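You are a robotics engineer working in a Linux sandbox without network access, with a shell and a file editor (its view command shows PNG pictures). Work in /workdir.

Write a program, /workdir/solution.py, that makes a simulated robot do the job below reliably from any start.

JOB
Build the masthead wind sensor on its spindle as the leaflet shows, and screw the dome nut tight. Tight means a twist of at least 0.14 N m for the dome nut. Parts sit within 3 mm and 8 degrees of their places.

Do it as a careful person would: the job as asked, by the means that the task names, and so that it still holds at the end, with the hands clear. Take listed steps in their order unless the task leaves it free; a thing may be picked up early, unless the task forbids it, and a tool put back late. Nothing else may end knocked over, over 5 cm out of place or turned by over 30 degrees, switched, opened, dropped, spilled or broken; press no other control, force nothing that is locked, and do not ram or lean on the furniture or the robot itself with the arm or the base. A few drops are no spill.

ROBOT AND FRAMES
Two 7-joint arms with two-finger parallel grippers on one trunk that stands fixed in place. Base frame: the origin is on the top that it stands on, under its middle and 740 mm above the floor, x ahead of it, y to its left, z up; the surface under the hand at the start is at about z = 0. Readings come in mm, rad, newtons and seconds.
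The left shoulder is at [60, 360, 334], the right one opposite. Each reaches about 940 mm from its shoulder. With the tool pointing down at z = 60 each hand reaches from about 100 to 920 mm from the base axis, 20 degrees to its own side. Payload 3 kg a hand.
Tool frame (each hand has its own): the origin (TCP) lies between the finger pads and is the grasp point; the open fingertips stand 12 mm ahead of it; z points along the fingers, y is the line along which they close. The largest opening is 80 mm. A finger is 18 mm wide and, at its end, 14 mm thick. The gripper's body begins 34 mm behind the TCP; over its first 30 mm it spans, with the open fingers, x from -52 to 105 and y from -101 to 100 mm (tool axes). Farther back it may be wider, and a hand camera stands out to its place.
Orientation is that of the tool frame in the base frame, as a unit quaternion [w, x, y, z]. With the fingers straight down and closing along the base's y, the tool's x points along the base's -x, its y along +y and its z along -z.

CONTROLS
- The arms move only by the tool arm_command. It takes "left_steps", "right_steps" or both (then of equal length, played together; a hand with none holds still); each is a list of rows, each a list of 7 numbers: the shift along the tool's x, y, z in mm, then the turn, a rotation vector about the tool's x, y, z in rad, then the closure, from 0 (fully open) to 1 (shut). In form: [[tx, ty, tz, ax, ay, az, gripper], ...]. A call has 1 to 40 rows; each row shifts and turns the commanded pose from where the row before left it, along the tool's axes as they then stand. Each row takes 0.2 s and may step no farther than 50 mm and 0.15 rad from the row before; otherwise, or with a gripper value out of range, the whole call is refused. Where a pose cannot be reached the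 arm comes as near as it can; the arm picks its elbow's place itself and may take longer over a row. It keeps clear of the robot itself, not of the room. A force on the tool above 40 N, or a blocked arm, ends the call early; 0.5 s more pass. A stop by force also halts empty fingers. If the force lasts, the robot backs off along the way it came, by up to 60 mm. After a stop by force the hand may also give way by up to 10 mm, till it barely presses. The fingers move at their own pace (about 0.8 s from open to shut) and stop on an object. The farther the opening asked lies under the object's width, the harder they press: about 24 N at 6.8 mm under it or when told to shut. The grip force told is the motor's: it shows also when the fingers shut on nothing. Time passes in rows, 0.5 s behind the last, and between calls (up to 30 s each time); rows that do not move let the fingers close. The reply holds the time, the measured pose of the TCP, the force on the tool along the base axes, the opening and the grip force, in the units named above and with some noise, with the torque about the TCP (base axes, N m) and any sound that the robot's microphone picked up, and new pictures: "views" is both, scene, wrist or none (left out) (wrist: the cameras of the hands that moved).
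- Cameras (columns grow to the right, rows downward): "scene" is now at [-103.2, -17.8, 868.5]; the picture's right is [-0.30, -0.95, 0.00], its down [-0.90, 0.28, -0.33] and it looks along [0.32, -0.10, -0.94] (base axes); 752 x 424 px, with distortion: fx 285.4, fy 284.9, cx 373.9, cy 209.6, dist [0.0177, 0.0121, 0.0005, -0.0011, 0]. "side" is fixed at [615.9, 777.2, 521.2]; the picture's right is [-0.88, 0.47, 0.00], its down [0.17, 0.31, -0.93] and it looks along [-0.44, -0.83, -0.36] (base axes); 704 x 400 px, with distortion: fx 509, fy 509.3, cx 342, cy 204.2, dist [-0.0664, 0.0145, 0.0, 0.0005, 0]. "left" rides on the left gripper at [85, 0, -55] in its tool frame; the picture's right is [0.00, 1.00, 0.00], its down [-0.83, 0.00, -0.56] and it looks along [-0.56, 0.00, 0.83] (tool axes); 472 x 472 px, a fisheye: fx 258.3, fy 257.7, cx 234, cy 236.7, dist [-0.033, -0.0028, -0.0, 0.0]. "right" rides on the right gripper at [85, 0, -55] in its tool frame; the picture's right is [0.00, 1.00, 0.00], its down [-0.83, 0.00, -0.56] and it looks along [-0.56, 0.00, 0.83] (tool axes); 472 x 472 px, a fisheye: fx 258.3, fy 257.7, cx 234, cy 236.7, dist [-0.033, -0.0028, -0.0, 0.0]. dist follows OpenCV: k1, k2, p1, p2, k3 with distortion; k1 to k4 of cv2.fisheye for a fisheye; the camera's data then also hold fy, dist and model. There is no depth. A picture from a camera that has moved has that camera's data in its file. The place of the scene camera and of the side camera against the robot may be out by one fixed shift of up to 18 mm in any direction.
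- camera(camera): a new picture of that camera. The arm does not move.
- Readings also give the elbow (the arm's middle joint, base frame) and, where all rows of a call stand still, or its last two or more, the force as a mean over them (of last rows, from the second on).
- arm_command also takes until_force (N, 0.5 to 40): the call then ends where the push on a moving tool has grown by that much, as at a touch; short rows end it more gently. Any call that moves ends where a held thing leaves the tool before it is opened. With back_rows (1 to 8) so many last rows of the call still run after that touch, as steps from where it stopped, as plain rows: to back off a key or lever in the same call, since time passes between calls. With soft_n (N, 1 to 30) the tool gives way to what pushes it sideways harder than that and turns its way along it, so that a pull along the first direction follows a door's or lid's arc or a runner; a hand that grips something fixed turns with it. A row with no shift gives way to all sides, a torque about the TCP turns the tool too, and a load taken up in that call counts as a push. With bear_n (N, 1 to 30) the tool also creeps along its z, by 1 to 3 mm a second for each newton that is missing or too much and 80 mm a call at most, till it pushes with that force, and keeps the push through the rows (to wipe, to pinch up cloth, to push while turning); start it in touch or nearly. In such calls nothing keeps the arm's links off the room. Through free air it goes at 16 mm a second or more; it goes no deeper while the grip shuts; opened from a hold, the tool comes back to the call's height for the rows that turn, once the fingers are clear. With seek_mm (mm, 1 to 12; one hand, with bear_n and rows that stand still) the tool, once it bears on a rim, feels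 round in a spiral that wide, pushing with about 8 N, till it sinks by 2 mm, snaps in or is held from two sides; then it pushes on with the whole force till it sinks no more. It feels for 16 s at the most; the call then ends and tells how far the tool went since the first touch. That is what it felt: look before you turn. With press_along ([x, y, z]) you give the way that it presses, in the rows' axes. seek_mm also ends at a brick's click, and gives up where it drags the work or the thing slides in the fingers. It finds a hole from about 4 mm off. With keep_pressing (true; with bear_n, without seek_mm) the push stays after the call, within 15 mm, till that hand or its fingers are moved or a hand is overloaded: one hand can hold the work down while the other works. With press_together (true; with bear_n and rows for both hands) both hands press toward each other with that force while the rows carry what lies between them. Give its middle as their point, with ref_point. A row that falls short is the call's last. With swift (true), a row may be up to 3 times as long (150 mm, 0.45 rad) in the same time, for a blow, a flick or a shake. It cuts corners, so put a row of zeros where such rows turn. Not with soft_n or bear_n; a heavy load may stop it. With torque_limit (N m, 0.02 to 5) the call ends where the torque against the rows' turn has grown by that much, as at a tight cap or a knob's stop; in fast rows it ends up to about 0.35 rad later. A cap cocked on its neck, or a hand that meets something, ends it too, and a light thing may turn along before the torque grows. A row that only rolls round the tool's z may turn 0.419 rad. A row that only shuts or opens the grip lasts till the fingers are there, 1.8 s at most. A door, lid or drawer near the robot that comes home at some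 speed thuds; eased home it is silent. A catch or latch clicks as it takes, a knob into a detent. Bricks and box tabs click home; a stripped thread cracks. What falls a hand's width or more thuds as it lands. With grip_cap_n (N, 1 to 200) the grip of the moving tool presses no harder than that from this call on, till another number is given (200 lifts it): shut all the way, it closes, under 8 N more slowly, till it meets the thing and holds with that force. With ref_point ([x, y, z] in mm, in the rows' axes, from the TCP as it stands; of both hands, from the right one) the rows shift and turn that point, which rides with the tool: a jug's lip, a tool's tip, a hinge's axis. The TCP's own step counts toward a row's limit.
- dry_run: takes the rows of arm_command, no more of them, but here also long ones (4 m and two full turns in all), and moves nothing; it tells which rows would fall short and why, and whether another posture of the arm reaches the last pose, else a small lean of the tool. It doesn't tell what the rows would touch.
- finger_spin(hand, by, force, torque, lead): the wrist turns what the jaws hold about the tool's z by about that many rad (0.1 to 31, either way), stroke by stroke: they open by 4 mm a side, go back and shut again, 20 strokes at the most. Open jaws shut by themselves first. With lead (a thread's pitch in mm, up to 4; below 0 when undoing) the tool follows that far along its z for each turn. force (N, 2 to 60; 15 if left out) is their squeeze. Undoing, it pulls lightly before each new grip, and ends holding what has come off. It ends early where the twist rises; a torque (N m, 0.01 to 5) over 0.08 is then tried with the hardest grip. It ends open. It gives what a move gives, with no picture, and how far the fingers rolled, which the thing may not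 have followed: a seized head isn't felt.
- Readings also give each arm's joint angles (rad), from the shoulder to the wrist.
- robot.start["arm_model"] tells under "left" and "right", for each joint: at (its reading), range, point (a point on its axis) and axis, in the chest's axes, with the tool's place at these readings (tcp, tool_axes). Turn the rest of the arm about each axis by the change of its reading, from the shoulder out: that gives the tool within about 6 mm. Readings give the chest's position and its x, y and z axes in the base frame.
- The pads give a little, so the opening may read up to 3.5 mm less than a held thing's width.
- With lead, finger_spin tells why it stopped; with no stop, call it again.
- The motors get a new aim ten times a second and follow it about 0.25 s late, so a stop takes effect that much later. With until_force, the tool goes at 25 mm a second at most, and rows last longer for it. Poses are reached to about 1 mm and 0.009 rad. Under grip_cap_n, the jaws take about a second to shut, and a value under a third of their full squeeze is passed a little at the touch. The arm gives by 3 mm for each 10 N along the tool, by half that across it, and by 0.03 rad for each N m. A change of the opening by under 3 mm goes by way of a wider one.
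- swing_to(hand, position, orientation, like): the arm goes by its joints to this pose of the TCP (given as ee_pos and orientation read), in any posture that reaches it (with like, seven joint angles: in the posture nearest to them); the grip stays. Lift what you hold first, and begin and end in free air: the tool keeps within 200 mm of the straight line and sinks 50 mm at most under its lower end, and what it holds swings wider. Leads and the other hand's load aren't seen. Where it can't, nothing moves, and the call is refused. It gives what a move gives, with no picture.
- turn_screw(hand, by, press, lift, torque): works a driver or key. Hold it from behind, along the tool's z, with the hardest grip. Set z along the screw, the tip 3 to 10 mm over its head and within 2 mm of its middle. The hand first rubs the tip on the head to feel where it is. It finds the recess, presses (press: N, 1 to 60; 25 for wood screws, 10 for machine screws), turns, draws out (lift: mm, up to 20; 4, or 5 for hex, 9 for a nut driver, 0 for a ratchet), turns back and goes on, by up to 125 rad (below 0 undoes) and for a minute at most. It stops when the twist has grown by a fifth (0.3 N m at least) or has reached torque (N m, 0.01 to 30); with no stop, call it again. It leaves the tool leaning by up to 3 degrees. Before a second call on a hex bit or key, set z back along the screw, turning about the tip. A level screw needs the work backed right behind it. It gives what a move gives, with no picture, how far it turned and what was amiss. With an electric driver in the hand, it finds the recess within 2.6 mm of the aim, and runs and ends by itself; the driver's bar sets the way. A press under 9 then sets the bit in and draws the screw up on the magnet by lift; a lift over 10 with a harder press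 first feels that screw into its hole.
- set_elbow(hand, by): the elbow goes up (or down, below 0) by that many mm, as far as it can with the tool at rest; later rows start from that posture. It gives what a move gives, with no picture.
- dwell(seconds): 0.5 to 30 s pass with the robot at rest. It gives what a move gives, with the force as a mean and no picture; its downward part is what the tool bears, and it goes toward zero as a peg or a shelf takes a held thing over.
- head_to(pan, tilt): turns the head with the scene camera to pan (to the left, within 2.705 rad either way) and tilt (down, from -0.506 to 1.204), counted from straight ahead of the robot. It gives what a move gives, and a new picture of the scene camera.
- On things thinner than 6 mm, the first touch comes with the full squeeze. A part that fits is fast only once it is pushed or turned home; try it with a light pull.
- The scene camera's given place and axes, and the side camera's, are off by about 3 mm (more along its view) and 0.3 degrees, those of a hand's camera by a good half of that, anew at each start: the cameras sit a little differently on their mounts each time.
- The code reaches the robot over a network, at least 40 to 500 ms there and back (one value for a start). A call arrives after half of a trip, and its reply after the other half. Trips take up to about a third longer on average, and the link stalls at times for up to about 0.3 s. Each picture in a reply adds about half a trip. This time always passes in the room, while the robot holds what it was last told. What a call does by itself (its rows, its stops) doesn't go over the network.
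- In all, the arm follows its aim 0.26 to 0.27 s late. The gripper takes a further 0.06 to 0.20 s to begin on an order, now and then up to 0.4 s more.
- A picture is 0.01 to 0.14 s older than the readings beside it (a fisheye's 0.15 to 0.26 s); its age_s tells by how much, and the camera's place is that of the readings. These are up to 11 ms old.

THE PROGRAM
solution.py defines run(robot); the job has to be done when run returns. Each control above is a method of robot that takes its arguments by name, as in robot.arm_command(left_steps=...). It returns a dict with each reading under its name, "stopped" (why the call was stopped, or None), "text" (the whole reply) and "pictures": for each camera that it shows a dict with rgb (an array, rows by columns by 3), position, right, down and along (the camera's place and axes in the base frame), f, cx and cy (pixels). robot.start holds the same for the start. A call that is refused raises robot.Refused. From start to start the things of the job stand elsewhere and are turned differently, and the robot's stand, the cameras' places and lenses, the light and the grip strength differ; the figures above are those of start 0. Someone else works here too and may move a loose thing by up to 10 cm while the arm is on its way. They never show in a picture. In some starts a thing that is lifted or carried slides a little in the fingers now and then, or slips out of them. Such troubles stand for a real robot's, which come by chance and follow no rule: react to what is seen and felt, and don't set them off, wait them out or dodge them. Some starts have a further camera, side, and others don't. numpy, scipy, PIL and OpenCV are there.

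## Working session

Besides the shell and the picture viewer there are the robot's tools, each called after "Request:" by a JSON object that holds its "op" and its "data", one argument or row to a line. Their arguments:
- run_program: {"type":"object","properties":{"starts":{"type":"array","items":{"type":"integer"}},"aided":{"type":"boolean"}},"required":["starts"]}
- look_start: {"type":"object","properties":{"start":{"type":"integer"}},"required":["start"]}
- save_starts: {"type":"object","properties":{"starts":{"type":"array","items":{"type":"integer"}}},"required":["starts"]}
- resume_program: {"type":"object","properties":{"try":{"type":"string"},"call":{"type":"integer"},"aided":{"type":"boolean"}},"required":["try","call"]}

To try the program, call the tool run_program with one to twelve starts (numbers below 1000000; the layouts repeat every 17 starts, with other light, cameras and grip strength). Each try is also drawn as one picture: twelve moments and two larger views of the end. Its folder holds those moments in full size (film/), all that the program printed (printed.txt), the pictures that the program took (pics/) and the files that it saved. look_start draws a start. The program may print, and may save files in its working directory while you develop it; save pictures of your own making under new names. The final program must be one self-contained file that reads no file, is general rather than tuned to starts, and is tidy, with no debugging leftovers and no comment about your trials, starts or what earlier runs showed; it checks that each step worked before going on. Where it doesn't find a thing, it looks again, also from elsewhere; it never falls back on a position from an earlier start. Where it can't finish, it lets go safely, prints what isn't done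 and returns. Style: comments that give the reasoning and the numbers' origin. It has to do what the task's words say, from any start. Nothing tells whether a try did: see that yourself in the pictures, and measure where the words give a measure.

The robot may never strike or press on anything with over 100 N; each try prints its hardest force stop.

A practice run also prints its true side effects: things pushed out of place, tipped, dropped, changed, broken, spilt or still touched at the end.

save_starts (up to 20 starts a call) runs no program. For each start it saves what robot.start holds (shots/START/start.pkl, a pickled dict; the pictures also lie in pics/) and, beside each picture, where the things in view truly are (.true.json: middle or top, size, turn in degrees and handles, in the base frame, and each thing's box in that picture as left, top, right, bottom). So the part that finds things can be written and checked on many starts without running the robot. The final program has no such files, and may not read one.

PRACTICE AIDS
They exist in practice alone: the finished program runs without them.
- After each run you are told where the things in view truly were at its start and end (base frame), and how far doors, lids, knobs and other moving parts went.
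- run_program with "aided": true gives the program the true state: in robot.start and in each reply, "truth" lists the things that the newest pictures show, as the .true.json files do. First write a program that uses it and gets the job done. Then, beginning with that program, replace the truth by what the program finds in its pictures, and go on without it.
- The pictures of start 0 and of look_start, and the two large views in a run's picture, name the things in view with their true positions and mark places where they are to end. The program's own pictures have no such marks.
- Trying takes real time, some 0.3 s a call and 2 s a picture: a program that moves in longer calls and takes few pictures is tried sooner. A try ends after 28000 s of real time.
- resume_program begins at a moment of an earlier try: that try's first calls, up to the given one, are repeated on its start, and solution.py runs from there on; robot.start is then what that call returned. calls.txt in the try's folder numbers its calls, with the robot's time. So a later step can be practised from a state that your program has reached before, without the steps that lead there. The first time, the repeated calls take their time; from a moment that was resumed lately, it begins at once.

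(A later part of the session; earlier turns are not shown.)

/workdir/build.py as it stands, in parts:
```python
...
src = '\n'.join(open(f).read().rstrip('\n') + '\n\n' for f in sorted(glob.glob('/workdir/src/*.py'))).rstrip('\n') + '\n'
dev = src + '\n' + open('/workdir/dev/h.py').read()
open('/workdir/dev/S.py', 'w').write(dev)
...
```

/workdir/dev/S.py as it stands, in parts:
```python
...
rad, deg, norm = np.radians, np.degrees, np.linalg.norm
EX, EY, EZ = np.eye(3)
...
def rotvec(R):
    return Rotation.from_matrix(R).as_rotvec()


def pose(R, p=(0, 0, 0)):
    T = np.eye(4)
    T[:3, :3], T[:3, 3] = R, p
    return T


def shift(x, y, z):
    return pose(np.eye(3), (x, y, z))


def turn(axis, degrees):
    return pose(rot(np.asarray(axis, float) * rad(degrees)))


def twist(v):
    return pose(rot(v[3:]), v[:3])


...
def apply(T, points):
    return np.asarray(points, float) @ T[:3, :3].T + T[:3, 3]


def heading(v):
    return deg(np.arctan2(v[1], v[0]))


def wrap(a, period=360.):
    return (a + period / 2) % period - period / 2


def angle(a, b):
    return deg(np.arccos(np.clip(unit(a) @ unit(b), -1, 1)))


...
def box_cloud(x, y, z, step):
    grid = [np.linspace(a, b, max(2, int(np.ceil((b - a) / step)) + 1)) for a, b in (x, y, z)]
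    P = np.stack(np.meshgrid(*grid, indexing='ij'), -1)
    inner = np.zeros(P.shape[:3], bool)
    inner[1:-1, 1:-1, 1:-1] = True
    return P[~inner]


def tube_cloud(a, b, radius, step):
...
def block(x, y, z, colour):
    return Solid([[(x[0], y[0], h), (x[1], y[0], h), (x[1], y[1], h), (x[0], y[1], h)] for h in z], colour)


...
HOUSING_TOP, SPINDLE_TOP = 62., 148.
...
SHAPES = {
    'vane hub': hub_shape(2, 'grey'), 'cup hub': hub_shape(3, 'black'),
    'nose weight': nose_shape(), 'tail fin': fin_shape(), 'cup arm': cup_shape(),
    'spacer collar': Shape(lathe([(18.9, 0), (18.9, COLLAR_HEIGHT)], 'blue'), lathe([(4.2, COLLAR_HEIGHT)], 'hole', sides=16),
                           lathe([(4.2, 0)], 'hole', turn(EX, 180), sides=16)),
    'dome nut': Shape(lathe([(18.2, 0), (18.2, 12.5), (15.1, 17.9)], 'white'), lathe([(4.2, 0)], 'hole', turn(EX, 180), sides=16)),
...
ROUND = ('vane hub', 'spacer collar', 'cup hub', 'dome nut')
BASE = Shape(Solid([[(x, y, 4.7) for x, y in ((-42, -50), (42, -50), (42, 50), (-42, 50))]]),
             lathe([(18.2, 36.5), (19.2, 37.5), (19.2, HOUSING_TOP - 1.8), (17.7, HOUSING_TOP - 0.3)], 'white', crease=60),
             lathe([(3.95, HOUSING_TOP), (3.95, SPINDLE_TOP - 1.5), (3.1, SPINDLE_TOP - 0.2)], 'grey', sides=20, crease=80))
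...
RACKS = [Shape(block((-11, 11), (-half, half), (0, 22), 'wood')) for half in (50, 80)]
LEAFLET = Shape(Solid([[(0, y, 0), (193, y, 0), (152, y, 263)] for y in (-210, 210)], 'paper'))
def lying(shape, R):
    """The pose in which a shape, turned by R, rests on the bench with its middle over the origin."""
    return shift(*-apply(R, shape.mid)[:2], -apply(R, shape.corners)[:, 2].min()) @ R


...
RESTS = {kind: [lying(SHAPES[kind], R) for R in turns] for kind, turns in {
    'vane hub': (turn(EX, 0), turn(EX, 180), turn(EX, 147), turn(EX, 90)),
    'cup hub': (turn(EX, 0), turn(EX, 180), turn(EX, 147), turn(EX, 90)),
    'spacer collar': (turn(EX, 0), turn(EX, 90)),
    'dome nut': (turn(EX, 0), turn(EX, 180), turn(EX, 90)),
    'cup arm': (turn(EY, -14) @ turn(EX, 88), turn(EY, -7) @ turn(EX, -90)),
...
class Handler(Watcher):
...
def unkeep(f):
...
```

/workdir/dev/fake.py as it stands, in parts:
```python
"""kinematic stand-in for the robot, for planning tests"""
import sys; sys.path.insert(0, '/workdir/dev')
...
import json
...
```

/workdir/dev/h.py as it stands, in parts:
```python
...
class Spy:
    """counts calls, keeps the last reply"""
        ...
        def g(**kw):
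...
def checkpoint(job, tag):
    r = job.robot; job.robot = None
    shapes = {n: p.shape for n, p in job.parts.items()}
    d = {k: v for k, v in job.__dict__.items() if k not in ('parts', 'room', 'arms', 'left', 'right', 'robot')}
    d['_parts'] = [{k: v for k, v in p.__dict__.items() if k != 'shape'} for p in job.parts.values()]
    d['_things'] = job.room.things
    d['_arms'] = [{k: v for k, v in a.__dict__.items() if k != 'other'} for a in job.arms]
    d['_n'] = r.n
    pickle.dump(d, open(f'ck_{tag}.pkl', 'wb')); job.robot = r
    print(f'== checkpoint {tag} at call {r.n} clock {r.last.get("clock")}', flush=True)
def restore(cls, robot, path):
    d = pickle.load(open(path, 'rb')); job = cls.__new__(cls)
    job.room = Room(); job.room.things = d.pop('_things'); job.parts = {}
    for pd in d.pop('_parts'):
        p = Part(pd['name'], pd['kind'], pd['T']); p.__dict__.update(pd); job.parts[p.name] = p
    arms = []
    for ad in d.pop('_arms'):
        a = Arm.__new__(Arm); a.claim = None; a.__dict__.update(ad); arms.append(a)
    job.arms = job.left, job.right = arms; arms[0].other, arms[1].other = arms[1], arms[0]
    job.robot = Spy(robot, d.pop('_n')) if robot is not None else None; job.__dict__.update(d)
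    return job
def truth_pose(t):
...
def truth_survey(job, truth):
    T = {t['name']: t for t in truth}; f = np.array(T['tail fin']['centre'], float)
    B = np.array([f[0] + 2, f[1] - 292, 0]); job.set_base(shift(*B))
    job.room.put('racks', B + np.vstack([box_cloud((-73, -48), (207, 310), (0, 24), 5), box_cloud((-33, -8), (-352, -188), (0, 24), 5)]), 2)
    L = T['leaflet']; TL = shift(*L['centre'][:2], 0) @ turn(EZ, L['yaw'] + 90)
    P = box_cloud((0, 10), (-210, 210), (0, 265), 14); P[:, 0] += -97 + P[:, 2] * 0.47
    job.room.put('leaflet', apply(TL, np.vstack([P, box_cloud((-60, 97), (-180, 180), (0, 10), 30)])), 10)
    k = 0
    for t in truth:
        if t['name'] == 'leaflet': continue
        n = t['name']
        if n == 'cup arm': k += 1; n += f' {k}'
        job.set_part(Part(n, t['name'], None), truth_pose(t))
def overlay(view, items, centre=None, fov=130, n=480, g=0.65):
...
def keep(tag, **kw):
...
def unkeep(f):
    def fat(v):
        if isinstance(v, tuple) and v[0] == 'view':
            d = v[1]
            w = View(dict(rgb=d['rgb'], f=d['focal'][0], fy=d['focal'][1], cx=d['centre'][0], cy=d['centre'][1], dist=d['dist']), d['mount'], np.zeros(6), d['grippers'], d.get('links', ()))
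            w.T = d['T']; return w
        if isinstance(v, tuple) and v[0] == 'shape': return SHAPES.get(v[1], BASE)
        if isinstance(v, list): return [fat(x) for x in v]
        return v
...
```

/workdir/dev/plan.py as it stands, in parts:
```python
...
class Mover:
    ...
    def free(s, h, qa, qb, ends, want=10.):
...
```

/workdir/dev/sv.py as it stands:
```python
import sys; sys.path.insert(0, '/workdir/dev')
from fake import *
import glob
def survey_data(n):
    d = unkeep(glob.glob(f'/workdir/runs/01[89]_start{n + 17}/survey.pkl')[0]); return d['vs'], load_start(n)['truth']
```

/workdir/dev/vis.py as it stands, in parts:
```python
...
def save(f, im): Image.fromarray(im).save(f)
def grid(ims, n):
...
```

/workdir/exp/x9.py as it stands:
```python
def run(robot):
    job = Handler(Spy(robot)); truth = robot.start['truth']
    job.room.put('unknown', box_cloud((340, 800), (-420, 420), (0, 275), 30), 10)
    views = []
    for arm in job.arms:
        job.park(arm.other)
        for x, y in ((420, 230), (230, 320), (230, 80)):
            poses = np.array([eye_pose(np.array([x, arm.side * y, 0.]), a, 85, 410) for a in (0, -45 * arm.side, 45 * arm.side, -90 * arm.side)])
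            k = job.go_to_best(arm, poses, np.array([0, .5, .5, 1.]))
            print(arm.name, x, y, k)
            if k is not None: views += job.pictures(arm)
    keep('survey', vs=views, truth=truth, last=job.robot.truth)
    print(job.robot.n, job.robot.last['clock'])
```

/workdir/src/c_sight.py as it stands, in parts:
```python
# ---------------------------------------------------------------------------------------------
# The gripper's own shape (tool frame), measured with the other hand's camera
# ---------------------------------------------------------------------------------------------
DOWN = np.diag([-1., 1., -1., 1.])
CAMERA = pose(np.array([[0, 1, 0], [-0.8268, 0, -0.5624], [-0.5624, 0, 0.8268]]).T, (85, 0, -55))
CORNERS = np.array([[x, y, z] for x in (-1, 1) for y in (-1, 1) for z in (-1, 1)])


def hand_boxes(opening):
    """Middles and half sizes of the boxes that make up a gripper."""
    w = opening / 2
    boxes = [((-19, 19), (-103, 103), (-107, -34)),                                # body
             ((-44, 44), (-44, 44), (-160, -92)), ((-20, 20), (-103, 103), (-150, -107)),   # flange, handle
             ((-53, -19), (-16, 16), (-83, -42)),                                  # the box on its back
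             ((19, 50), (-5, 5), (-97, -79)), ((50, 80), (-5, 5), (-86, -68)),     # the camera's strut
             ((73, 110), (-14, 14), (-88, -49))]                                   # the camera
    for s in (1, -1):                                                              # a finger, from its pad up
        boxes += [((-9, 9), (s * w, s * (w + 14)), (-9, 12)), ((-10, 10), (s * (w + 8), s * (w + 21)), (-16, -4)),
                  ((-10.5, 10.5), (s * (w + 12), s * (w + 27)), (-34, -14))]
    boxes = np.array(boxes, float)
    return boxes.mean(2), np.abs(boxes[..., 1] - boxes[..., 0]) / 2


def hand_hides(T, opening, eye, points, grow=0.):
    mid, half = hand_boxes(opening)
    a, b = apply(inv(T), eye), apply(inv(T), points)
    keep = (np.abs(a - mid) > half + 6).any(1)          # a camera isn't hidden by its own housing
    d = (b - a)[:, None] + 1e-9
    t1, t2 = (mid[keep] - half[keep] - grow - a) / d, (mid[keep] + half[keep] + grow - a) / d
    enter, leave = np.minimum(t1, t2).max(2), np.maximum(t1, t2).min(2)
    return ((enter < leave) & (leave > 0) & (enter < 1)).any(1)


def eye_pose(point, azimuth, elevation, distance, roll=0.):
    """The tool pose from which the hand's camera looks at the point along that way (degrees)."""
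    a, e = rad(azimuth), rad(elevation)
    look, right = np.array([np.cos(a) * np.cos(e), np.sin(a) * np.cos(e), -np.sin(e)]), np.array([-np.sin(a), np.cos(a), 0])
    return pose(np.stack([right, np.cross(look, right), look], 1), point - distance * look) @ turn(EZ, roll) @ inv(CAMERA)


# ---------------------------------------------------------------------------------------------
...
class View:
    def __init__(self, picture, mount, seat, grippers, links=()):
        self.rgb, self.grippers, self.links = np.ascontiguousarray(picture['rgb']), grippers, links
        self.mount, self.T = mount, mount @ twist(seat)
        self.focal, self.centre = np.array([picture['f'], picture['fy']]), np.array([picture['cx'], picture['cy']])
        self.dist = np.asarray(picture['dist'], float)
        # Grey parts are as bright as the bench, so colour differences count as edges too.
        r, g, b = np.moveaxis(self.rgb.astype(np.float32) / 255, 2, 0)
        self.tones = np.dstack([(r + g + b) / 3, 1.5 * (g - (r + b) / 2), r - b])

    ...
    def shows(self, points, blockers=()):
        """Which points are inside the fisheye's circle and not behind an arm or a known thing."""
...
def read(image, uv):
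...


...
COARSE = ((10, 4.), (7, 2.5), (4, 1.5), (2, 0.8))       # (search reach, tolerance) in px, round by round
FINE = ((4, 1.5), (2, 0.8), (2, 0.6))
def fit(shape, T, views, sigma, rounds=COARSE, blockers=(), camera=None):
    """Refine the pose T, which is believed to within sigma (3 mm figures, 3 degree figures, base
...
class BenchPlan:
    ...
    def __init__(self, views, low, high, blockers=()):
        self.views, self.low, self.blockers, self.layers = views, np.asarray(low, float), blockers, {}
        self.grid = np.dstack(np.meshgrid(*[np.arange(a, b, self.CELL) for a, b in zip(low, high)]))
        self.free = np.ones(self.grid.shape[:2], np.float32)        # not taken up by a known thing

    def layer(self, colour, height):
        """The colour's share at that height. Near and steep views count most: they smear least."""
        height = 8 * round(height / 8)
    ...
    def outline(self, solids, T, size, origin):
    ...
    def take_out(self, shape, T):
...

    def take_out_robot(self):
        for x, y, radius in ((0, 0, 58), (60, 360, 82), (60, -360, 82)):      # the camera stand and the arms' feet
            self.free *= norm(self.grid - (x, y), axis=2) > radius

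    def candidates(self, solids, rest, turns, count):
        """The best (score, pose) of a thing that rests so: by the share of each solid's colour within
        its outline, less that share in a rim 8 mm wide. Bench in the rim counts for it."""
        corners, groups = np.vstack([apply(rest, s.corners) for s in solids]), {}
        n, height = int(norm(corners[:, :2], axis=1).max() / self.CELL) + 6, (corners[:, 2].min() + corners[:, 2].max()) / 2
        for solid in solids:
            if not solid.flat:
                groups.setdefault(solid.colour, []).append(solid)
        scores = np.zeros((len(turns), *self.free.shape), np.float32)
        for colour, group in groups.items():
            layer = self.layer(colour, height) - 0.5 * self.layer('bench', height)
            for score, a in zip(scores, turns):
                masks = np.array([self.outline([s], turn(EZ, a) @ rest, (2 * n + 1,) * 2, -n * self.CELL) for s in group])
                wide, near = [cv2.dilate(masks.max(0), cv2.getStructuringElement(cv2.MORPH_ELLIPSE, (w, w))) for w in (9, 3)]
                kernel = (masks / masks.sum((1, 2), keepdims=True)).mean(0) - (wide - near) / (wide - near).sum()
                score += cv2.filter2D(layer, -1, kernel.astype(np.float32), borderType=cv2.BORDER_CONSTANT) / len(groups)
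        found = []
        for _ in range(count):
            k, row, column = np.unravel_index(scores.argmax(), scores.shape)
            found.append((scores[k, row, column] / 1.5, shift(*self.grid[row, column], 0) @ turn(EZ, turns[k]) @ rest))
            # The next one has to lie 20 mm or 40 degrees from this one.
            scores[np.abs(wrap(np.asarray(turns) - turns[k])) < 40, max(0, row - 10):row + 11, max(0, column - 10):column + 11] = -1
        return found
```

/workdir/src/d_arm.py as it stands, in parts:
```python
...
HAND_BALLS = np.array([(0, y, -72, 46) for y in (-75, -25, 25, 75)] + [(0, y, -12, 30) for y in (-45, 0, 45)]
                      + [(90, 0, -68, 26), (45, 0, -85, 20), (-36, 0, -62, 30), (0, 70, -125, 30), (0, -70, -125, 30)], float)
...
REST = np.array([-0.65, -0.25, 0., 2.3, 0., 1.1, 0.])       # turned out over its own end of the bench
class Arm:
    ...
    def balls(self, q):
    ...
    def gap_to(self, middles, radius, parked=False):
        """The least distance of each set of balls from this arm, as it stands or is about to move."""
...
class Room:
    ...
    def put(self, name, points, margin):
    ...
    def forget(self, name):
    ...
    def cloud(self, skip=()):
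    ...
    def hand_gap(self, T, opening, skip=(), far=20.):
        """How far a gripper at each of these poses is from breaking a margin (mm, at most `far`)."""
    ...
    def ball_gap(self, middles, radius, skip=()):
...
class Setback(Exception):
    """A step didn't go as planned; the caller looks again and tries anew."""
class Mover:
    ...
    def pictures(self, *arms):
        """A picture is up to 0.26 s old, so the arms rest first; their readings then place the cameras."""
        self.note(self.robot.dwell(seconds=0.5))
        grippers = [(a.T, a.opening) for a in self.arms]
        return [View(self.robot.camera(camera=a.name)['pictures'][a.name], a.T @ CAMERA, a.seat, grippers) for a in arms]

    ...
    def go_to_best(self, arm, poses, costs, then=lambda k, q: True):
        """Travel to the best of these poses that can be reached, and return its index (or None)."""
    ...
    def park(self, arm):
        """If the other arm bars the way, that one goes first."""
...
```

```bash
cd /workdir && python3 - <<'EOF'
open('src/e_look.py','w').write('''# ---------------------------------------------------------------------------------------------
# Looking: where the things are, and where a camera has to be to see them
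# ---------------------------------------------------------------------------------------------
BENCH = (30, -640), (720, 640)       # the corners of the stretch of bench that is searched
KIT = ('vane hub', 'nose weight', 'tail fin', 'spacer collar', 'cup hub', 'cup arm 1', 'cup arm 2', 'cup arm 3', 'dome nut')


class Part:
    def __init__(self, name):
        self.name, self.kind = name, name.rstrip(' 123')
        self.shape, self.T = SHAPES[self.kind], None
        self.mounted = False
        self.sure = False       # its pose is good enough to plan a grasp by

    @property
    def middle(self):
        return apply(self.T, self.shape.mid)


class Watcher(Mover):
    def __init__(self, robot):
        super().__init__(robot)
        self.parts, self.base, self.fixtures = {name: Part(name) for name in KIT}, None, []

    def set_part(self, part, T):
        part.T = T
        if T is None:
            self.room.forget(part.name)
        else:
            self.room.put(part.name, apply(T, part.shape.cloud), 2.5)

    def set_base(self, T):
        self.base = T
        self.room.put('base', apply(T, np.vstack([box_cloud((-42, 42), (-50, 50), (0, 7), 5), tube_cloud((0, 0, 5), (0, 0, HOUSING_TOP), 19.5, 4)])), 2)
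        self.room.put('spindle', apply(T, tube_cloud((0, 0, HOUSING_TOP), (0, 0, SPINDLE_TOP), 4, 3)), 2.5)

    def blockers(self, *save):
        return [(BASE, self.base)] + self.fixtures + [(p.shape, p.T) for p in self.parts.values() if p not in save and p.T is not None]

    def loose_parts(self):
        return [p for p in self.parts.values() if not p.mounted]

    # -- taking the cameras somewhere ---------------------------------------------------------
    def vantage(self, arm, point, rate, distances, skip=()):
        """Take the hand's camera to the place round `point` that rate(azimuth, elevation, distance,
        roll) finds cheapest, among those with a free line of sight. False if there is none."""
        wishes = np.array([(a, e, d, r) for a in range(-180, 180, 15) for d in distances
                           for e, r in ((15, 180), (28, 180), (42, 180), (56, 180), (72, 180), (85, 0), (65, 0), (45, 0))])
        poses = np.array([eye_pose(point, *w) for w in wishes])
        eyes = (poses @ CAMERA)[:, :3, 3]
        sight = point + np.linspace(0.25, 0.9, 14)[:, None] * (eyes - point)[:, None]
        hand = HAND_BALLS[:, :3] @ poses[:, :3, :3].transpose(0, 2, 1) + poses[:, None, :3, 3]
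        ok = np.flatnonzero((self.room.ball_gap(sight, 6., skip) > 0) & (arm.other.gap_to(hand, HAND_BALLS[:, 3]) > 18))
        ok = ok[self.room.hand_gap(poses[ok], arm.opening, far=12.) > 8]
        costs = np.array([rate(*w) for w in wishes[ok]])
        return self.go_to_best(arm, poses[ok], costs) is not None

    def sweep(self, spots):
        """Pictures of the bench: each hand looks at these spots (x, y, elevation, distance) on its own side."""
        views = []
        for arm in self.arms if self.left.T[0, 3] > self.right.T[0, 3] else self.arms[::-1]:
            self.park(arm.other)
            for x, y, elevation, distance in spots:
                wishes = [(a, more) for more in (0, 70, 140) for a in (0, -45, 45, -90)]
                poses = np.array([eye_pose(np.array([x, arm.side * y, 0.]), arm.side * a, elevation, distance + more) for a, more in wishes])
                ok = self.room.hand_gap(poses, arm.opening, far=12.) > 8
                if self.go_to_best(arm, poses[ok], np.array([abs(a) / 90 + more / 50 for a, more in wishes])[ok]) is not None:
                    views += self.pictures(arm)
        return views

    def close_ups(self, point, wishes, skip, distances=(150, 190, 250, 320)):
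        """Pictures of a point by the nearer hand, one for each wished elevation, from sides well apart."""
        for arm in sorted(self.arms, key=lambda a: -a.side * point[1]):
            self.park(arm.other)
            views = []
            for elevation in wishes:
                def rate(a, e, d, r):
                    way = (eye_pose(point, a, e, d, r) @ CAMERA)[:3, 3] - point
                    return abs(e - elevation) / 25 + d / 70 + sum(max(0, 60 - angle(way, v.T[:3, 3] - point)) / 12 for v in views)
                if self.vantage(arm, point, rate, distances, skip):
                    views += self.pictures(arm)
            if len(views) == len(wishes):
                return views
        raise Setback('no place to look from')

    # -- finding things -----------------------------------------------------------------------
    def find_fixtures(self, views):
        """The leaflet, the base and the racks. Nothing is kept unless all of them are seen."""
        plan, half_turn, found = BenchPlan(views, *BENCH), np.arange(-90, 90, 5), []
        # Of the leaflet only the foot is matched, which lies in the same place for every view.
        for shape, solid, turns in ((LEAFLET, block((0, 70), (-210, 210), (0, 1), 'plain'), np.arange(-45, 46, 3)),
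                                    (BASE, block((-42, 42), (-50, 50), (0, 5), 'plain'), half_turn),
                                    *[(rack, rack.solids[0], half_turn) for rack in RACKS[::-1]]):
            fits = [(share, *fit(shape, T, views, (6, 6, 0.01, 0.01, 0.01, 4), COARSE, found))
                    for share, T in plan.candidates([solid], np.eye(4), turns, 2)]
            share, T, score = max(fits, key=lambda f: f[0] + f[2])
            if share + score < 0.75:
                return False
            found.append((shape, T))
            plan.take_out(shape, T)
        (_, leaflet), (_, base), *racks = found
        self.fixtures = [(LEAFLET, leaflet)] + racks
        self.set_base(base)
        self.room.put('racks', np.vstack([apply(T, box_cloud(*np.c_[s.corners.min(0), s.corners.max(0)], 5)) for s, T in racks]), 3)
        side = np.vstack([np.linspace((0, 0), (152, 263), 30), np.linspace((152, 263), (193, 0), 8)])
        self.room.put('leaflet', apply(leaflet, [(x, y, z) for x, z in side for y in range(-210, 211, 10)]), 9)
        return True

    def settle(self, part, T, views, blockers, rounds=COARSE):
        """Fit a loose part near pose T, in the four nearest views that show it. It is taken to lie as
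        T has it unless the pictures speak against that: it may lean on the base plate or a neighbour."""
        keys = apply(T, part.shape.cloud[::20])
        views = sorted((v for v in views if v.shows(keys, blockers).mean() > 0.5), key=lambda v: norm(v.T[:3, 3] - T[:3, 3]))[:4]
        T, score = fit(part.shape, T, views, (4, 4, 0.1, 0.5, 0.5, 12), rounds, blockers)
        if len(views) > 1 and score > 0.2:
            tilted, better = fit(part.shape, T, views, (3, 3, 3, 12, 12, 8), rounds, blockers)
            if better > score + 0.07:
                return tilted, better
        return T, score

    def find_part(self, part, plan, doubt, tries):
        """Place the part where the plan's views show it best; False if they don't show it. `doubt`
        counts against the unusual ways of lying."""
        guesses, worth, best = [], 0.7, None
        for k, rest in enumerate(RESTS[part.kind]):
            turns = [0] if part.kind in ROUND and abs(rest[2, 2]) > 0.99 else np.arange(0, 360, 12)
            guesses += [(share - doubt * (k > 0), k, T) for share, T in plan.candidates(part.shape.solids, rest, turns, tries) if share > 0.1]
        for share, k, T in sorted(guesses, key=lambda g: -g[0])[:2 * tries]:
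            if share + 0.85 > worth:        # edge scores hardly exceed 0.85
                T, score = self.settle(part, T, plan.views, plan.blockers, plan.rounds)
                if share + score > worth:
                    worth, best, part.sure = share + score, T, k == 0 and share + score > 1.15; part.dbg = (k, share, score)
        if best is not None:
            self.set_part(part, best)
            plan.take_out(part.shape, best)
        return best is not None

    def find_parts(self, views, parts, around=None, reach=0.):
        """Place those of the parts that these views show, on the whole bench or (from close views)
        within reach of a point; return the others."""
        corners = BENCH if around is None else (around[:2] - reach, around[:2] + reach)
        plan, missing = BenchPlan(views, *corners, self.blockers(*parts)), []
        plan.rounds = COARSE[1:] if around is None else COARSE
        for shape, T in plan.blockers[1:]:
            if shape not in RACKS:
                plan.take_out(shape, T)
        # A cup may pass for the cup hub, so the cups come first; but before them the fin, which
        # stands in a rack, whose wood and dark holes are then left out.
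        for part in sorted(parts, key=lambda p: (p.kind != 'tail fin', p.kind != 'cup arm')):
            if part.kind != 'tail fin':
                for shape, T in self.fixtures[1:]:
                    plan.take_out(shape, T)
            if not (self.find_part(part, plan, 0.2, 3) if around is None else self.find_part(part, plan, 0.05, 5)):
                missing.append(part)
        return missing

    def calibrate(self):
        """Each camera sits a millimetre or two off its nominal place, which is more than the play of
        a bore on the spindle. Pictures of the base from several sides tell the seats and the base's pose."""
        found, views = [], {}
        for arm in sorted(self.arms, key=lambda a: -np.abs(a.q - REST).max()):
            self.park(arm.other)
            views[arm], centre = [], apply(self.base, (0, 0, 70))
            for wish in ((-80, 56, 180), (-135, 28, 180), (-30, 28, 180), (-100, 45, 0)):
                def rate(a, e, d, r):
                    return (abs(wrap(a - arm.side * wish[0])) + 2 * abs(e - wish[1]) + abs(r - wish[2]) / 3 + d / 3) / 40
                if self.vantage(arm, centre, rate, (170, 210), ('base', 'spindle')):
                    views[arm] += self.pictures(arm)
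            T, score = fit(BASE, self.base, views[arm], (8, 8, 0.01, 0.01, 0.01, 5), COARSE + FINE, self.blockers()[1:], arm.seat)
            print('cal', arm.name, len(views[arm]), round(score, 2), T[:2, 3], arm.seat[:3], deg(arm.seat[3:]))
            if len(views[arm]) < 3 or score < 0.5:
                raise Setback('the base was not seen well enough')
            found.append(T)
        self.set_base(shift(*np.mean([T[:2, 3] for T in found], 0), 0) @ turn(EZ, heading(sum(T[:3, 0] for T in found))))
        for arm in self.arms:
            fit(BASE, self.base, views[arm], (0.01,) * 6, FINE, self.blockers()[1:], arm.seat)
        return views[self.left] + views[self.right]

    def search(self, parts):
        """Look over the whole bench from 270 mm up, and for what is missing again from other spots.
        Until the parts are found the hands keep over the tallest one, the fin in its rack."""
        self.room.put('unseen', box_cloud((150, 700), (-600, 600), (64, 65), 25), 10)
        views = []
        try:
            for spots in (((400, 150, 85, 270), (280, 400, 85, 270), (170, 130, 85, 270)),
                          ((520, 330, 70, 330), (150, 560, 85, 400), (60, 190, 85, 330), (330, 30, 85, 300))):
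                views += self.sweep(spots)
                missing = self.find_parts(views, parts)
                if not missing:
                    break
        finally:
            self.room.forget('unseen')
        for part in missing:
            self.set_part(part, None)
        return views

    def survey(self):
        # Until the leaflet is found, the hands keep over its height wherever it could stand.
        self.room.put('unseen', box_cloud((330, 800), (-450, 450), (0, 275), 30), 10)
        views = []
        for spots in (((500, 170, 65, 460), (230, 200, 85, 410)), ((600, 330, 55, 520), (300, 40, 85, 450), (230, 400, 85, 420))):
            views += self.sweep(spots)
            if self.find_fixtures(views):
                break
        else:
            raise Setback('the base, the leaflet or a rack is not to be seen')
        views += self.search(self.loose_parts())
        views += self.calibrate()
        for view in views:
            view.T = view.mount @ twist(view.seat)
        for part in self.loose_parts():
            if part.T is not None:
                self.set_part(part, self.settle(part, part.T, views, self.blockers(part), FINE)[0])
        for part in self.loose_parts():
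            # What touches something else may lean on it, or have been mixed up with it.
            part.sure = part.sure and (part.kind == 'tail fin' or self.room.cloud((part.name,))[2].query(apply(part.T, part.shape.cloud))[0].min() > 6)
        return views

    def inspect(self, part):
        """Find the part anew in two close pictures. Look-alikes next to it are found anew with it."""
        point = part.middle
        others = [p for p in self.loose_parts() if p is not part and p.T is not None and norm(p.middle - point) < 75
                  and p.shape.solids[0].colour == part.shape.solids[0].colour]
        views = self.close_ups(point, (72, 50), tuple(p.name for p in (part, *others))); self.dbgviews = views
        # Whoever moves a thing takes it 100 mm at most; 50 more take in all of its outline.
        missing = self.find_parts(views, [part, *others], point, 150.)
        for p in (part, *others):
            p.sure = p not in missing
        return part.sure
''')
s=open('src/c_sight.py').read()
s=s.replace("self.mount, self.T = mount, mount @ twist(seat)","self.mount, self.seat, self.T = mount, seat, mount @ twist(seat)")
s=s.replace('''        self.free = np.ones(self.grid.shape[:2], np.float32)        # not taken up by a known thing
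''','''        self.free = np.ones(self.grid.shape[:2], np.float32)        # not taken up by a known thing
        for x, y, radius in ((0, 0, 58), (60, 360, 82), (60, -360, 82)):      # the camera stand and the arms' feet
            self.free *= norm(self.grid - (x, y), axis=2) > radius
''')
a=s.index("    def take_out_robot"); b=s.index("    def candidates"); s=s[:a]+s[b:]
open('src/c_sight.py','w').write(s)
s=open('src/d_arm.py').read()
s=s.replace('''        return [View(self.robot.camera(camera=a.name)['pictures'][a.name], a.T @ CAMERA, a.seat, grippers) for a in arms]''','''        links = [ball for a in self.arms for ball in zip(a.balls(a.q)[0, :a.link_balls], a.radius)]
        return [View(self.robot.camera(camera=a.name)['pictures'][a.name], a.T @ CAMERA, a.seat, grippers, links) for a in arms]''')
open('src/d_arm.py','w').write(s)
s=open('dev/h.py').read()
s=s.replace("p = Part(pd['name'], pd['kind'], pd['T']); p.__dict__.update(pd)","p = Part(pd['name']); p.__dict__.update(pd)")
s=s.replace("job.set_part(Part(n, t['name'], None), truth_pose(t))","job.parts[n] = Part(n); job.parts[n].sure = True; job.set_part(job.parts[n], truth_pose(t))")
s=s.replace("if k not in ('parts', 'room', 'arms', 'left', 'right', 'robot')}","if k not in ('parts', 'room', 'arms', 'left', 'right', 'robot', 'dbgviews', 'fixtures')}\n    d['_fix'] = [T for _, T in job.fixtures]")
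s=s.replace("    arms = []\n    for ad in","    job.fixtures = list(zip([LEAFLET] + RACKS[::-1], d.pop('_fix', [])))\n    arms = []\n    for ad in")
s=s.replace("d['mount'], np.zeros(6), d['grippers']","d['mount'], d.get('seat', np.zeros(6)), d['grippers']")
s+='''
def err(p, truth):
    G = min((truth_pose(t) for t in truth if t['name'] == p.kind), key=lambda G: norm(apply(G, p.shape.mid) - p.middle))
    r = angle(G[:3, 2], p.T[:3, 2]) if p.kind in ROUND else deg(norm(rotvec(G[:3, :3].T @ p.T[:3, :3])))
    return norm(apply(G, p.shape.mid) - p.middle), r
'''
open('dev/h.py','w').write(s)
open('exp/x9.py','w').write('''def run(robot):
    job = Handler(Spy(robot)); truth = robot.start['truth']; out = open('log.txt', 'w'); t0 = time.process_time()
    import contextlib
    with contextlib.redirect_stdout(out):
        views = job.survey(); keep('survey', vs=views); print('calls', job.robot.n, 'cpu', round(time.process_time() - t0)); checkpoint(job, 'survey')
        for p in job.parts.values():
            if p.T is None: print(p.name, 'MISSING'); continue
            d, r = err(p, truth)
            if d > 3 or r > 8 or not p.sure: print(f'{p.name}: d={d:.1f} r={r:.0f} sure={p.sure}', np.array(p.dbg))
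        for p in job.parts.values():
            if p.T is not None and not p.sure:
                ok = job.inspect(p); d, r = err(p, truth); print(f'inspect {p.name}: {ok} d={d:.1f} r={r:.0f}', np.array(p.dbg)); keep('insp_' + p.name.replace(' ', ''), vs=job.dbgviews, T=p.T)
        checkpoint(job, 'insp')
    out.close()
''')
EOF
python3 build.py exp/common.py exp/x9.py
```

```text
(no output)
```

Request:
{"op": "run_program", "data": {
  "starts": [34,36,38,39,41,48,49],
  "aided": true
}}

```text
start 34: the program ran to its end; ended at 129 s after 69 calls; force stops 0; side effects: none; picture: runs/020_start34/film.png
truly, at the start (base frame, mm): vane hub middle [87.0, 25.0, 15.0], turned 118.0 degrees; spacer collar middle [91.0, 165.0, 8.0], turned 43.0 degrees; cup hub middle [317.0, -32.0, 15.0], turned -93.0 degrees; tail fin middle [218.0, 272.0, 34.0], turned 0.0 degrees; nose weight middle [278.0, 140.0, 7.0], turned 136.0 degrees; cup arm middle [306.0, -355.0, 7.0], turned -5.0 degrees; cup arm middle [302.0, -181.0, 7.0], turned 70.0 degrees; cup arm middle [82.0, -108.0, 7.0], turned 153.0 degrees; dome nut middle [165.0, -161.0, 11.0], turned -70.0 degrees; leaflet middle [470.0, 33.0, 133.0], turned -88.0 degrees
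truly, at the end (base frame, mm): vane hub middle [87.0, 25.0, 15.0], turned 118.0 degrees; spacer collar middle [91.0, 165.0, 8.0], turned 43.0 degrees; cup hub middle [317.0, -32.0, 15.0], turned -93.0 degrees; tail fin middle [218.0, 272.0, 34.0], turned 0.0 degrees; nose weight middle [278.0, 140.0, 7.0], turned 136.0 degrees; cup arm middle [306.0, -355.0, 7.0], turned -5.0 degrees; cup arm middle [302.0, -181.0, 7.0], turned 70.0 degrees; cup arm middle [82.0, -108.0, 7.0], turned 153.0 degrees; dome nut middle [165.0, -161.0, 11.0], turned -70.0 degrees; leaflet middle [470.0, 33.0, 133.0], turned -88.0 degrees

start 36: the program ran to its end; ended at 163 s after 78 calls; force stops 0; side effects: none; picture: runs/020_start36/film.png
truly, at the start (base frame, mm): vane hub middle [274.0, -157.0, 15.0], turned 32.0 degrees; spacer collar middle [132.0, 164.0, 8.0], turned 140.0 degrees; cup hub middle [461.0, 19.0, 15.0], turned 30.0 degrees; tail fin middle [318.0, 272.0, 34.0], turned 0.0 degrees; nose weight middle [380.0, 96.0, 7.0], turned 94.0 degrees; cup arm middle [166.0, -50.0, 7.0], turned -17.0 degrees; cup arm middle [371.0, -185.0, 7.0], turned -31.0 degrees; cup arm middle [171.0, -97.0, 7.0], turned 151.0 degrees; dome nut middle [439.0, 176.0, 11.0], turned 133.0 degrees; leaflet middle [648.0, -41.0, 133.0], turned -85.0 degrees
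truly, at the end (base frame, mm): vane hub middle [274.0, -157.0, 15.0], turned 32.0 degrees; spacer collar middle [132.0, 164.0, 8.0], turned 140.0 degrees; cup hub middle [461.0, 19.0, 15.0], turned 30.0 degrees; tail fin middle [318.0, 272.0, 34.0], turned 0.0 degrees; nose weight middle [380.0, 96.0, 7.0], turned 94.0 degrees; cup arm middle [166.0, -50.0, 7.0], turned -17.0 degrees; cup arm middle [371.0, -185.0, 7.0], turned -31.0 degrees; cup arm middle [171.0, -97.0, 7.0], turned 151.0 degrees; dome nut middle [439.0, 176.0, 11.0], turned 133.0 degrees

start 38: the program crashed; ended at 139 s after 73 calls; force stops 0; side effects: none; picture: runs/020_start38/film.png
truly, at the start (base frame, mm): vane hub middle [354.0, -150.0, 15.0], turned 98.0 degrees; spacer collar middle [245.0, 153.0, 8.0], turned 141.0 degrees; cup hub middle [137.0, -2.0, 15.0], turned 146.0 degrees; tail fin middle [268.0, 322.0, 34.0], turned 0.0 degrees; nose weight middle [228.0, 35.0, 12.0], turned 34.0 degrees; cup arm middle [344.0, 193.0, 7.0], turned 124.0 degrees; cup arm middle [221.0, -264.0, 7.0], turned 114.0 degrees; cup arm middle [310.0, -92.0, 7.0], turned 98.0 degrees; dome nut middle [374.0, -8.0, 11.0], turned -88.0 degrees; leaflet middle [561.0, -93.0, 133.0], turned -95.0 degrees
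truly, at the end (base frame, mm): vane hub middle [354.0, -150.0, 15.0], turned 98.0 degrees; spacer collar middle [245.0, 153.0, 8.0], turned 141.0 degrees; cup hub middle [137.0, -2.0, 15.0], turned 146.0 degrees; tail fin middle [268.0, 322.0, 34.0], turned 0.0 degrees; nose weight middle [228.0, 35.0, 12.0], turned 34.0 degrees; cup arm middle [344.0, 193.0, 7.0], turned 124.0 degrees; cup arm middle [221.0, -264.0, 7.0], turned 114.0 degrees; cup arm middle [310.0, -92.0, 7.0], turned 98.0 degrees; dome nut middle [374.0, -8.0, 11.0], turned -88.0 degrees; leaflet middle [561.0, -93.0, 133.0], turned -95.0 degrees
Traceback (most recent call last):
  File "solution.py", line 781, in swing
    reply = self.robot.swing_to(hand=arm.name, position=T[:3, 3].tolist(), orientation=[w, x, y, z], like=q.tolist())
  File "solution.py", line 1176, in g
    r = f(**kw)
Refused: it found no way there; nothing moved

During handling of the above exception, another exception occurred:

Traceback (most recent call last):
  File "solution.py", line 1347, in run
    ok = job.inspect(p); d, r = err(p, truth); print(f'inspect {p.name}: {ok} d={d:.1f} r={r:.0f}', np.array(p.dbg)); keep('insp_' + p.name.replace(' ', ''), vs=job.dbgviews, T=p.T)
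  File "solution.py", line 1066, in inspect
    views = self.close_ups(point, (72, 50), tuple(p.name for p in (part, *others))); self.dbgviews = views
  File "solution.py", line 922, in close_ups
    if self.vantage(arm, point, rate, distances, skip):
       ~~~~~~~~~~~~^^^^^^^^^^^^^^^^^^^^^^^^^^^^^^^^^^^
  File "solution.py", line 898, in vantage
    return self.go_to_best(arm, poses[ok], costs) is not None
           ~~~~~~~~~~~~~~~^^^^^^^^^^^^^^^^^^^^^^^
  File "solution.py", line 808, in go_to_best
    if np.isfinite(cost[i]) and then(batch[i], q[i]) and self.travel(arm, q[i], poses[batch[i]]):
                                                         ~~~~~~~~~~~^^^^^^^^^^^^^^^^^^^^^^^^^^^^
  File "solution.py", line 797, in travel
    self.swing(arm, s, arm.fk(s)[0])
    ~~~~~~~~~~^^^^^^^^^^^^^^^^^^^^^^
  File "solution.py", line 783, in swing
    raise Setback(f'a swing was refused: {why}')
<run_path>.Setback: a swing was refused: it found no way there; nothing moved

start 39: the program ran to its end; ended at 221 s after 106 calls; force stops 0; side effects: none; picture: runs/020_start39/film.png
truly, at the start (base frame, mm): vane hub middle [344.0, 267.0, 15.0], turned 119.0 degrees; spacer collar middle [234.0, 145.0, 8.0], turned 1.0 degrees; cup hub middle [399.0, -75.0, 15.0], turned -48.0 degrees; tail fin middle [318.0, 322.0, 34.0], turned 0.0 degrees; nose weight middle [369.0, 162.0, 7.0], turned 52.0 degrees; cup arm middle [286.0, -25.0, 9.0], turned -162.0 degrees; cup arm middle [398.0, -232.0, 7.0], turned 36.0 degrees; cup arm middle [221.0, -356.0, 7.0], turned -145.0 degrees; dome nut middle [239.0, -150.0, 11.0], turned -104.0 degrees; leaflet middle [670.0, -71.0, 133.0], turned -86.0 degrees
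truly, at the end (base frame, mm): vane hub middle [344.0, 267.0, 15.0], turned 119.0 degrees; spacer collar middle [234.0, 145.0, 8.0], turned 1.0 degrees; cup hub middle [399.0, -75.0, 15.0], turned -48.0 degrees; tail fin middle [318.0, 322.0, 34.0], turned 0.0 degrees; nose weight middle [369.0, 162.0, 7.0], turned 52.0 degrees; cup arm middle [286.0, -25.0, 9.0], turned -162.0 degrees; cup arm middle [398.0, -232.0, 7.0], turned 36.0 degrees; cup arm middle [221.0, -356.0, 7.0], turned -145.0 degrees; dome nut middle [239.0, -150.0, 11.0], turned -104.0 degrees; leaflet middle [670.0, -71.0, 133.0], turned -86.0 degrees

start 41: the program ran to its end; ended at 115 s after 65 calls; force stops 0; side effects: none; picture: runs/020_start41/film.png
truly, at the start (base frame, mm): vane hub middle [258.0, 204.0, 15.0], turned 75.0 degrees; spacer collar middle [336.0, 198.0, 8.0], turned 131.0 degrees; cup hub middle [114.0, -92.0, 15.0], turned 18.0 degrees; tail fin middle [318.0, 372.0, 34.0], turned 0.0 degrees; nose weight middle [151.0, 26.0, 7.0], turned 176.0 degrees; cup arm middle [405.0, -213.0, 7.0], turned 1.0 degrees; cup arm middle [372.0, -312.0, 7.0], turned 36.0 degrees; cup arm middle [386.0, -7.0, 7.0], turned -129.0 degrees; dome nut middle [205.0, -57.0, 11.0], turned -68.0 degrees; leaflet middle [621.0, 131.0, 133.0], turned -101.0 degrees
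truly, at the end (base frame, mm): vane hub middle [258.0, 204.0, 15.0], turned 75.0 degrees; spacer collar middle [336.0, 198.0, 8.0], turned 131.0 degrees; cup hub middle [114.0, -92.0, 15.0], turned 18.0 degrees; tail fin middle [318.0, 372.0, 34.0], turned 0.0 degrees; nose weight middle [151.0, 26.0, 7.0], turned 176.0 degrees; cup arm middle [405.0, -213.0, 7.0], turned 1.0 degrees; cup arm middle [372.0, -312.0, 7.0], turned 36.0 degrees; cup arm middle [386.0, -7.0, 7.0], turned -129.0 degrees; dome nut middle [205.0, -57.0, 11.0], turned -68.0 degrees; leaflet middle [621.0, 131.0, 133.0], turned -101.0 degrees

start 48: the program ran to its end; ended at 193 s after 94 calls; force stops 0; side effects: none; picture: runs/020_start48/film.png
truly, at the start (base frame, mm): vane hub middle [398.0, 318.0, 15.0], turned 174.0 degrees; spacer collar middle [155.0, 138.0, 8.0], turned -129.0 degrees; cup hub middle [157.0, 241.0, 15.0], turned 42.0 degrees; tail fin middle [268.0, 422.0, 34.0], turned 0.0 degrees; nose weight middle [311.0, 112.0, 10.0], turned 136.0 degrees; cup arm middle [329.0, 16.0, 7.0], turned 46.0 degrees; cup arm middle [186.0, -252.0, 7.0], turned -60.0 degrees; cup arm middle [416.0, 81.0, 7.0], turned 94.0 degrees; dome nut middle [196.0, -6.0, 11.0], turned -57.0 degrees; leaflet middle [549.0, 84.0, 133.0], turned -88.0 degrees
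truly, at the end (base frame, mm): vane hub middle [398.0, 318.0, 15.0], turned 174.0 degrees; spacer collar middle [155.0, 138.0, 8.0], turned -129.0 degrees; cup hub middle [157.0, 241.0, 15.0], turned 42.0 degrees; tail fin middle [268.0, 422.0, 34.0], turned 0.0 degrees; nose weight middle [311.0, 112.0, 10.0], turned 136.0 degrees; cup arm middle [329.0, 16.0, 7.0], turned 46.0 degrees; cup arm middle [186.0, -252.0, 7.0], turned -60.0 degrees; cup arm middle [416.0, 81.0, 7.0], turned 94.0 degrees; dome nut middle [196.0, -6.0, 11.0], turned -57.0 degrees; leaflet middle [549.0, 84.0, 133.0], turned -88.0 degrees

start 49: the program ran to its end; ended at 143 s after 73 calls; force stops 0; side effects: none; picture: runs/020_start49/film.png
truly, at the start (base frame, mm): vane hub middle [206.0, 216.0, 15.0], turned 62.0 degrees; spacer collar middle [196.0, 386.0, 8.0], turned -169.0 degrees; cup hub middle [452.0, -120.0, 15.0], turned 106.0 degrees; tail fin middle [318.0, 372.0, 34.0], turned 0.0 degrees; nose weight middle [328.0, 210.0, 7.0], turned -1.0 degrees; cup arm middle [385.0, -141.0, 7.0], turned 149.0 degrees; cup arm middle [305.0, -309.0, 7.0], turned 95.0 degrees; cup arm middle [343.0, -83.0, 7.0], turned -91.0 degrees; dome nut middle [268.0, -32.0, 11.0], turned 135.0 degrees; leaflet middle [621.0, 32.0, 133.0], turned -93.0 degrees
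truly, at the end (base frame, mm): vane hub middle [206.0, 216.0, 15.0], turned 62.0 degrees; spacer collar middle [196.0, 386.0, 8.0], turned -169.0 degrees; cup hub middle [452.0, -120.0, 15.0], turned 106.0 degrees; tail fin middle [318.0, 372.0, 34.0], turned 0.0 degrees; nose weight middle [328.0, 210.0, 7.0], turned -1.0 degrees; cup arm middle [385.0, -141.0, 7.0], turned 149.0 degrees; cup arm middle [305.0, -309.0, 7.0], turned 95.0 degrees; cup arm middle [343.0, -83.0, 7.0], turned -91.0 degrees; dome nut middle [268.0, -32.0, 11.0], turned 135.0 degrees; leaflet middle [621.0, 32.0, 133.0], turned -93.0 degrees
```

```bash
cd /workdir; for d in runs/020_*; do echo $d; grep -v checkpoint $d/log.txt; done
```

```text
runs/020_start34
cal right 4 0.82 [219.98 -19.94] [-1.75 -1.24 -2.8 ] [-0.08 -0.03 -0.15]
cal left 4 0.82 [220.06 -19.95] [-0.55 -0.74 -0.6 ] [0.02 0.05 0.24]
calls 69 cpu 37
runs/020_start36
cal right 4 0.8 [319.91 -20.01] [ 0.57 -0.67 -4.13] [-0.01  0.05  0.16]
cal left 4 0.76 [319.97 -19.95] [ 1.59 -0.16 -1.58] [-0.04  0.11  0.01]
calls 63 cpu 38
cup arm 2: d=21.0 r=96 sure=False [0.   0.59 0.49]
cup arm 3: d=0.5 r=0 sure=False [0.   0.49 0.5 ]
inspect cup arm 2: True d=0.4 r=1 [0.   0.6  0.67]
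runs/020_start38
cal left 4 0.79 [269.96  29.96] [-1.55  0.18 -2.05] [-0.16  0.1  -0.02]
cal right 4 0.85 [270.    30.19] [ 0.26  2.15 -0.55] [ 0.09  0.11 -0.2 ]
calls 65 cpu 37
nose weight: d=0.6 r=173 sure=False [2.   0.31 0.68]
cup arm 1: d=0.8 r=0 sure=False [0.   0.6  0.64]
runs/020_start39
cal left 4 0.74 [319.96  29.84] [0.34 0.81 0.15] [-0.02  0.15  0.1 ]
cal right 4 0.84 [319.94  30.03] [ 0.64 -1.11 -1.27] [-0.09 -0.11 -0.03]
calls 67 cpu 45
vane hub: d=432.7 r=0 sure=False [0.   0.66 0.19]
cup arm 1: d=0.9 r=1 sure=False [0.   0.65 0.7 ]
cup arm 3: d=8.7 r=140 sure=False [0.   0.43 0.29]
dome nut: d=187.9 r=0 sure=False [0.   0.29 0.59]
inspect vane hub: False d=432.7 r=0 [0.   0.66 0.19]
inspect cup arm 1: True d=0.8 r=0 [0.   0.49 0.84]
inspect cup arm 3: True d=0.6 r=26 [0.   0.56 0.7 ]
inspect dome nut: False d=187.9 r=0 [0.   0.29 0.59]
runs/020_start41
cal right 4 0.87 [320.    80.12] [ 0.55 -0.96  0.13] [-0.03  0.02  0.02]
cal left 4 0.79 [320.15  79.95] [-0.62 -0.8   4.4 ] [-0.08  0.1   0.01]
calls 65 cpu 35
runs/020_start48
cal right 4 0.68 [269.99 130.25] [-0.42 -0.18 -1.82] [-0.14  0.34 -0.11]
cal left 4 0.84 [270.1  130.02] [ 0.92 -2.37 -3.37] [-0.1   0.03  0.09]
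calls 66 cpu 36
nose weight: d=3.4 r=10 sure=False [0.   0.52 0.69]
spacer collar: d=5.7 r=3 sure=True [0.   0.91 0.78]
cup arm 1: d=3.2 r=2 sure=True [0.   0.66 0.67]
cup arm 2: d=1.0 r=1 sure=False [0.   0.54 0.53]
cup arm 3: d=0.7 r=0 sure=False [0.   0.51 0.61]
inspect nose weight: True d=1.6 r=9 [0.   0.5  0.73]
inspect cup arm 2: True d=0.6 r=0 [0.   0.59 0.52]
inspect cup arm 3: True d=0.5 r=0 [0.   0.7  0.78]
runs/020_start49
cal left 4 0.81 [319.95  79.94] [-0.88  1.02 -2.97] [-0.03  0.18  0.12]
cal right 4 0.8 [320.    80.08] [ 1.51 -0.64  2.46] [-0.14 -0.03 -0.15]
calls 65 cpu 36
cup arm 3: d=0.4 r=1 sure=False [0.   0.56 0.58]
inspect cup arm 3: True d=0.3 r=1 [0.   0.63 0.72]
```

```bash
cd /workdir && tail -8 runs/020_start38/calls.txt | cut -c1-420; cat > dev/t1.py <<'EOF'
from sv import *
pal=dict(bench=(40,110,40),black=(0,0,0),grey=(130,130,150),white=(255,255,255),blue=(0,0,255),yellow=(255,255,0),orange=(255,60,0),wood=(170,110,60))
def planpic(bp):
    im=np.zeros(bp.free.shape+(3,)); tot=0
    for c,col in pal.items():
        l=bp.layer(c,10); im+=l[...,None]*col; tot=tot+l
    im=(im+np.clip(1-tot,0,1)[...,None]*(255,0,255))/np.maximum(tot,1)[...,None]
    return np.clip(im,0,255).astype(np.uint8).transpose(1,0,2)[::-1,::-1]
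if __name__=='__main__':
    vs=unkeep(sys.argv[1])['vs']
    ims=[v.rgb for v in vs[:10]]+[cv2.resize(planpic(BenchPlan(vs[:10],(30,-472),(502,472))),(944,472))]
    Image.fromarray(np.vstack([np.hstack(ims[2:6]),np.hstack(ims[6:10]),np.hstack(ims[:2]+ims[10:])])).resize((1500,1125)).save('/workdir/v/a.png')
EOF
cd dev; python3 t1.py ../runs/020_start39/survey.pkl
```

```text
65 116.1 s camera
66 124.6 s swing_to
67 126.7 s swing_to
68 131.7 s swing_to
69 133.6 s swing_to
70 134.8 s dwell
71 134.9 s camera
72 138.9 s swing_to
```

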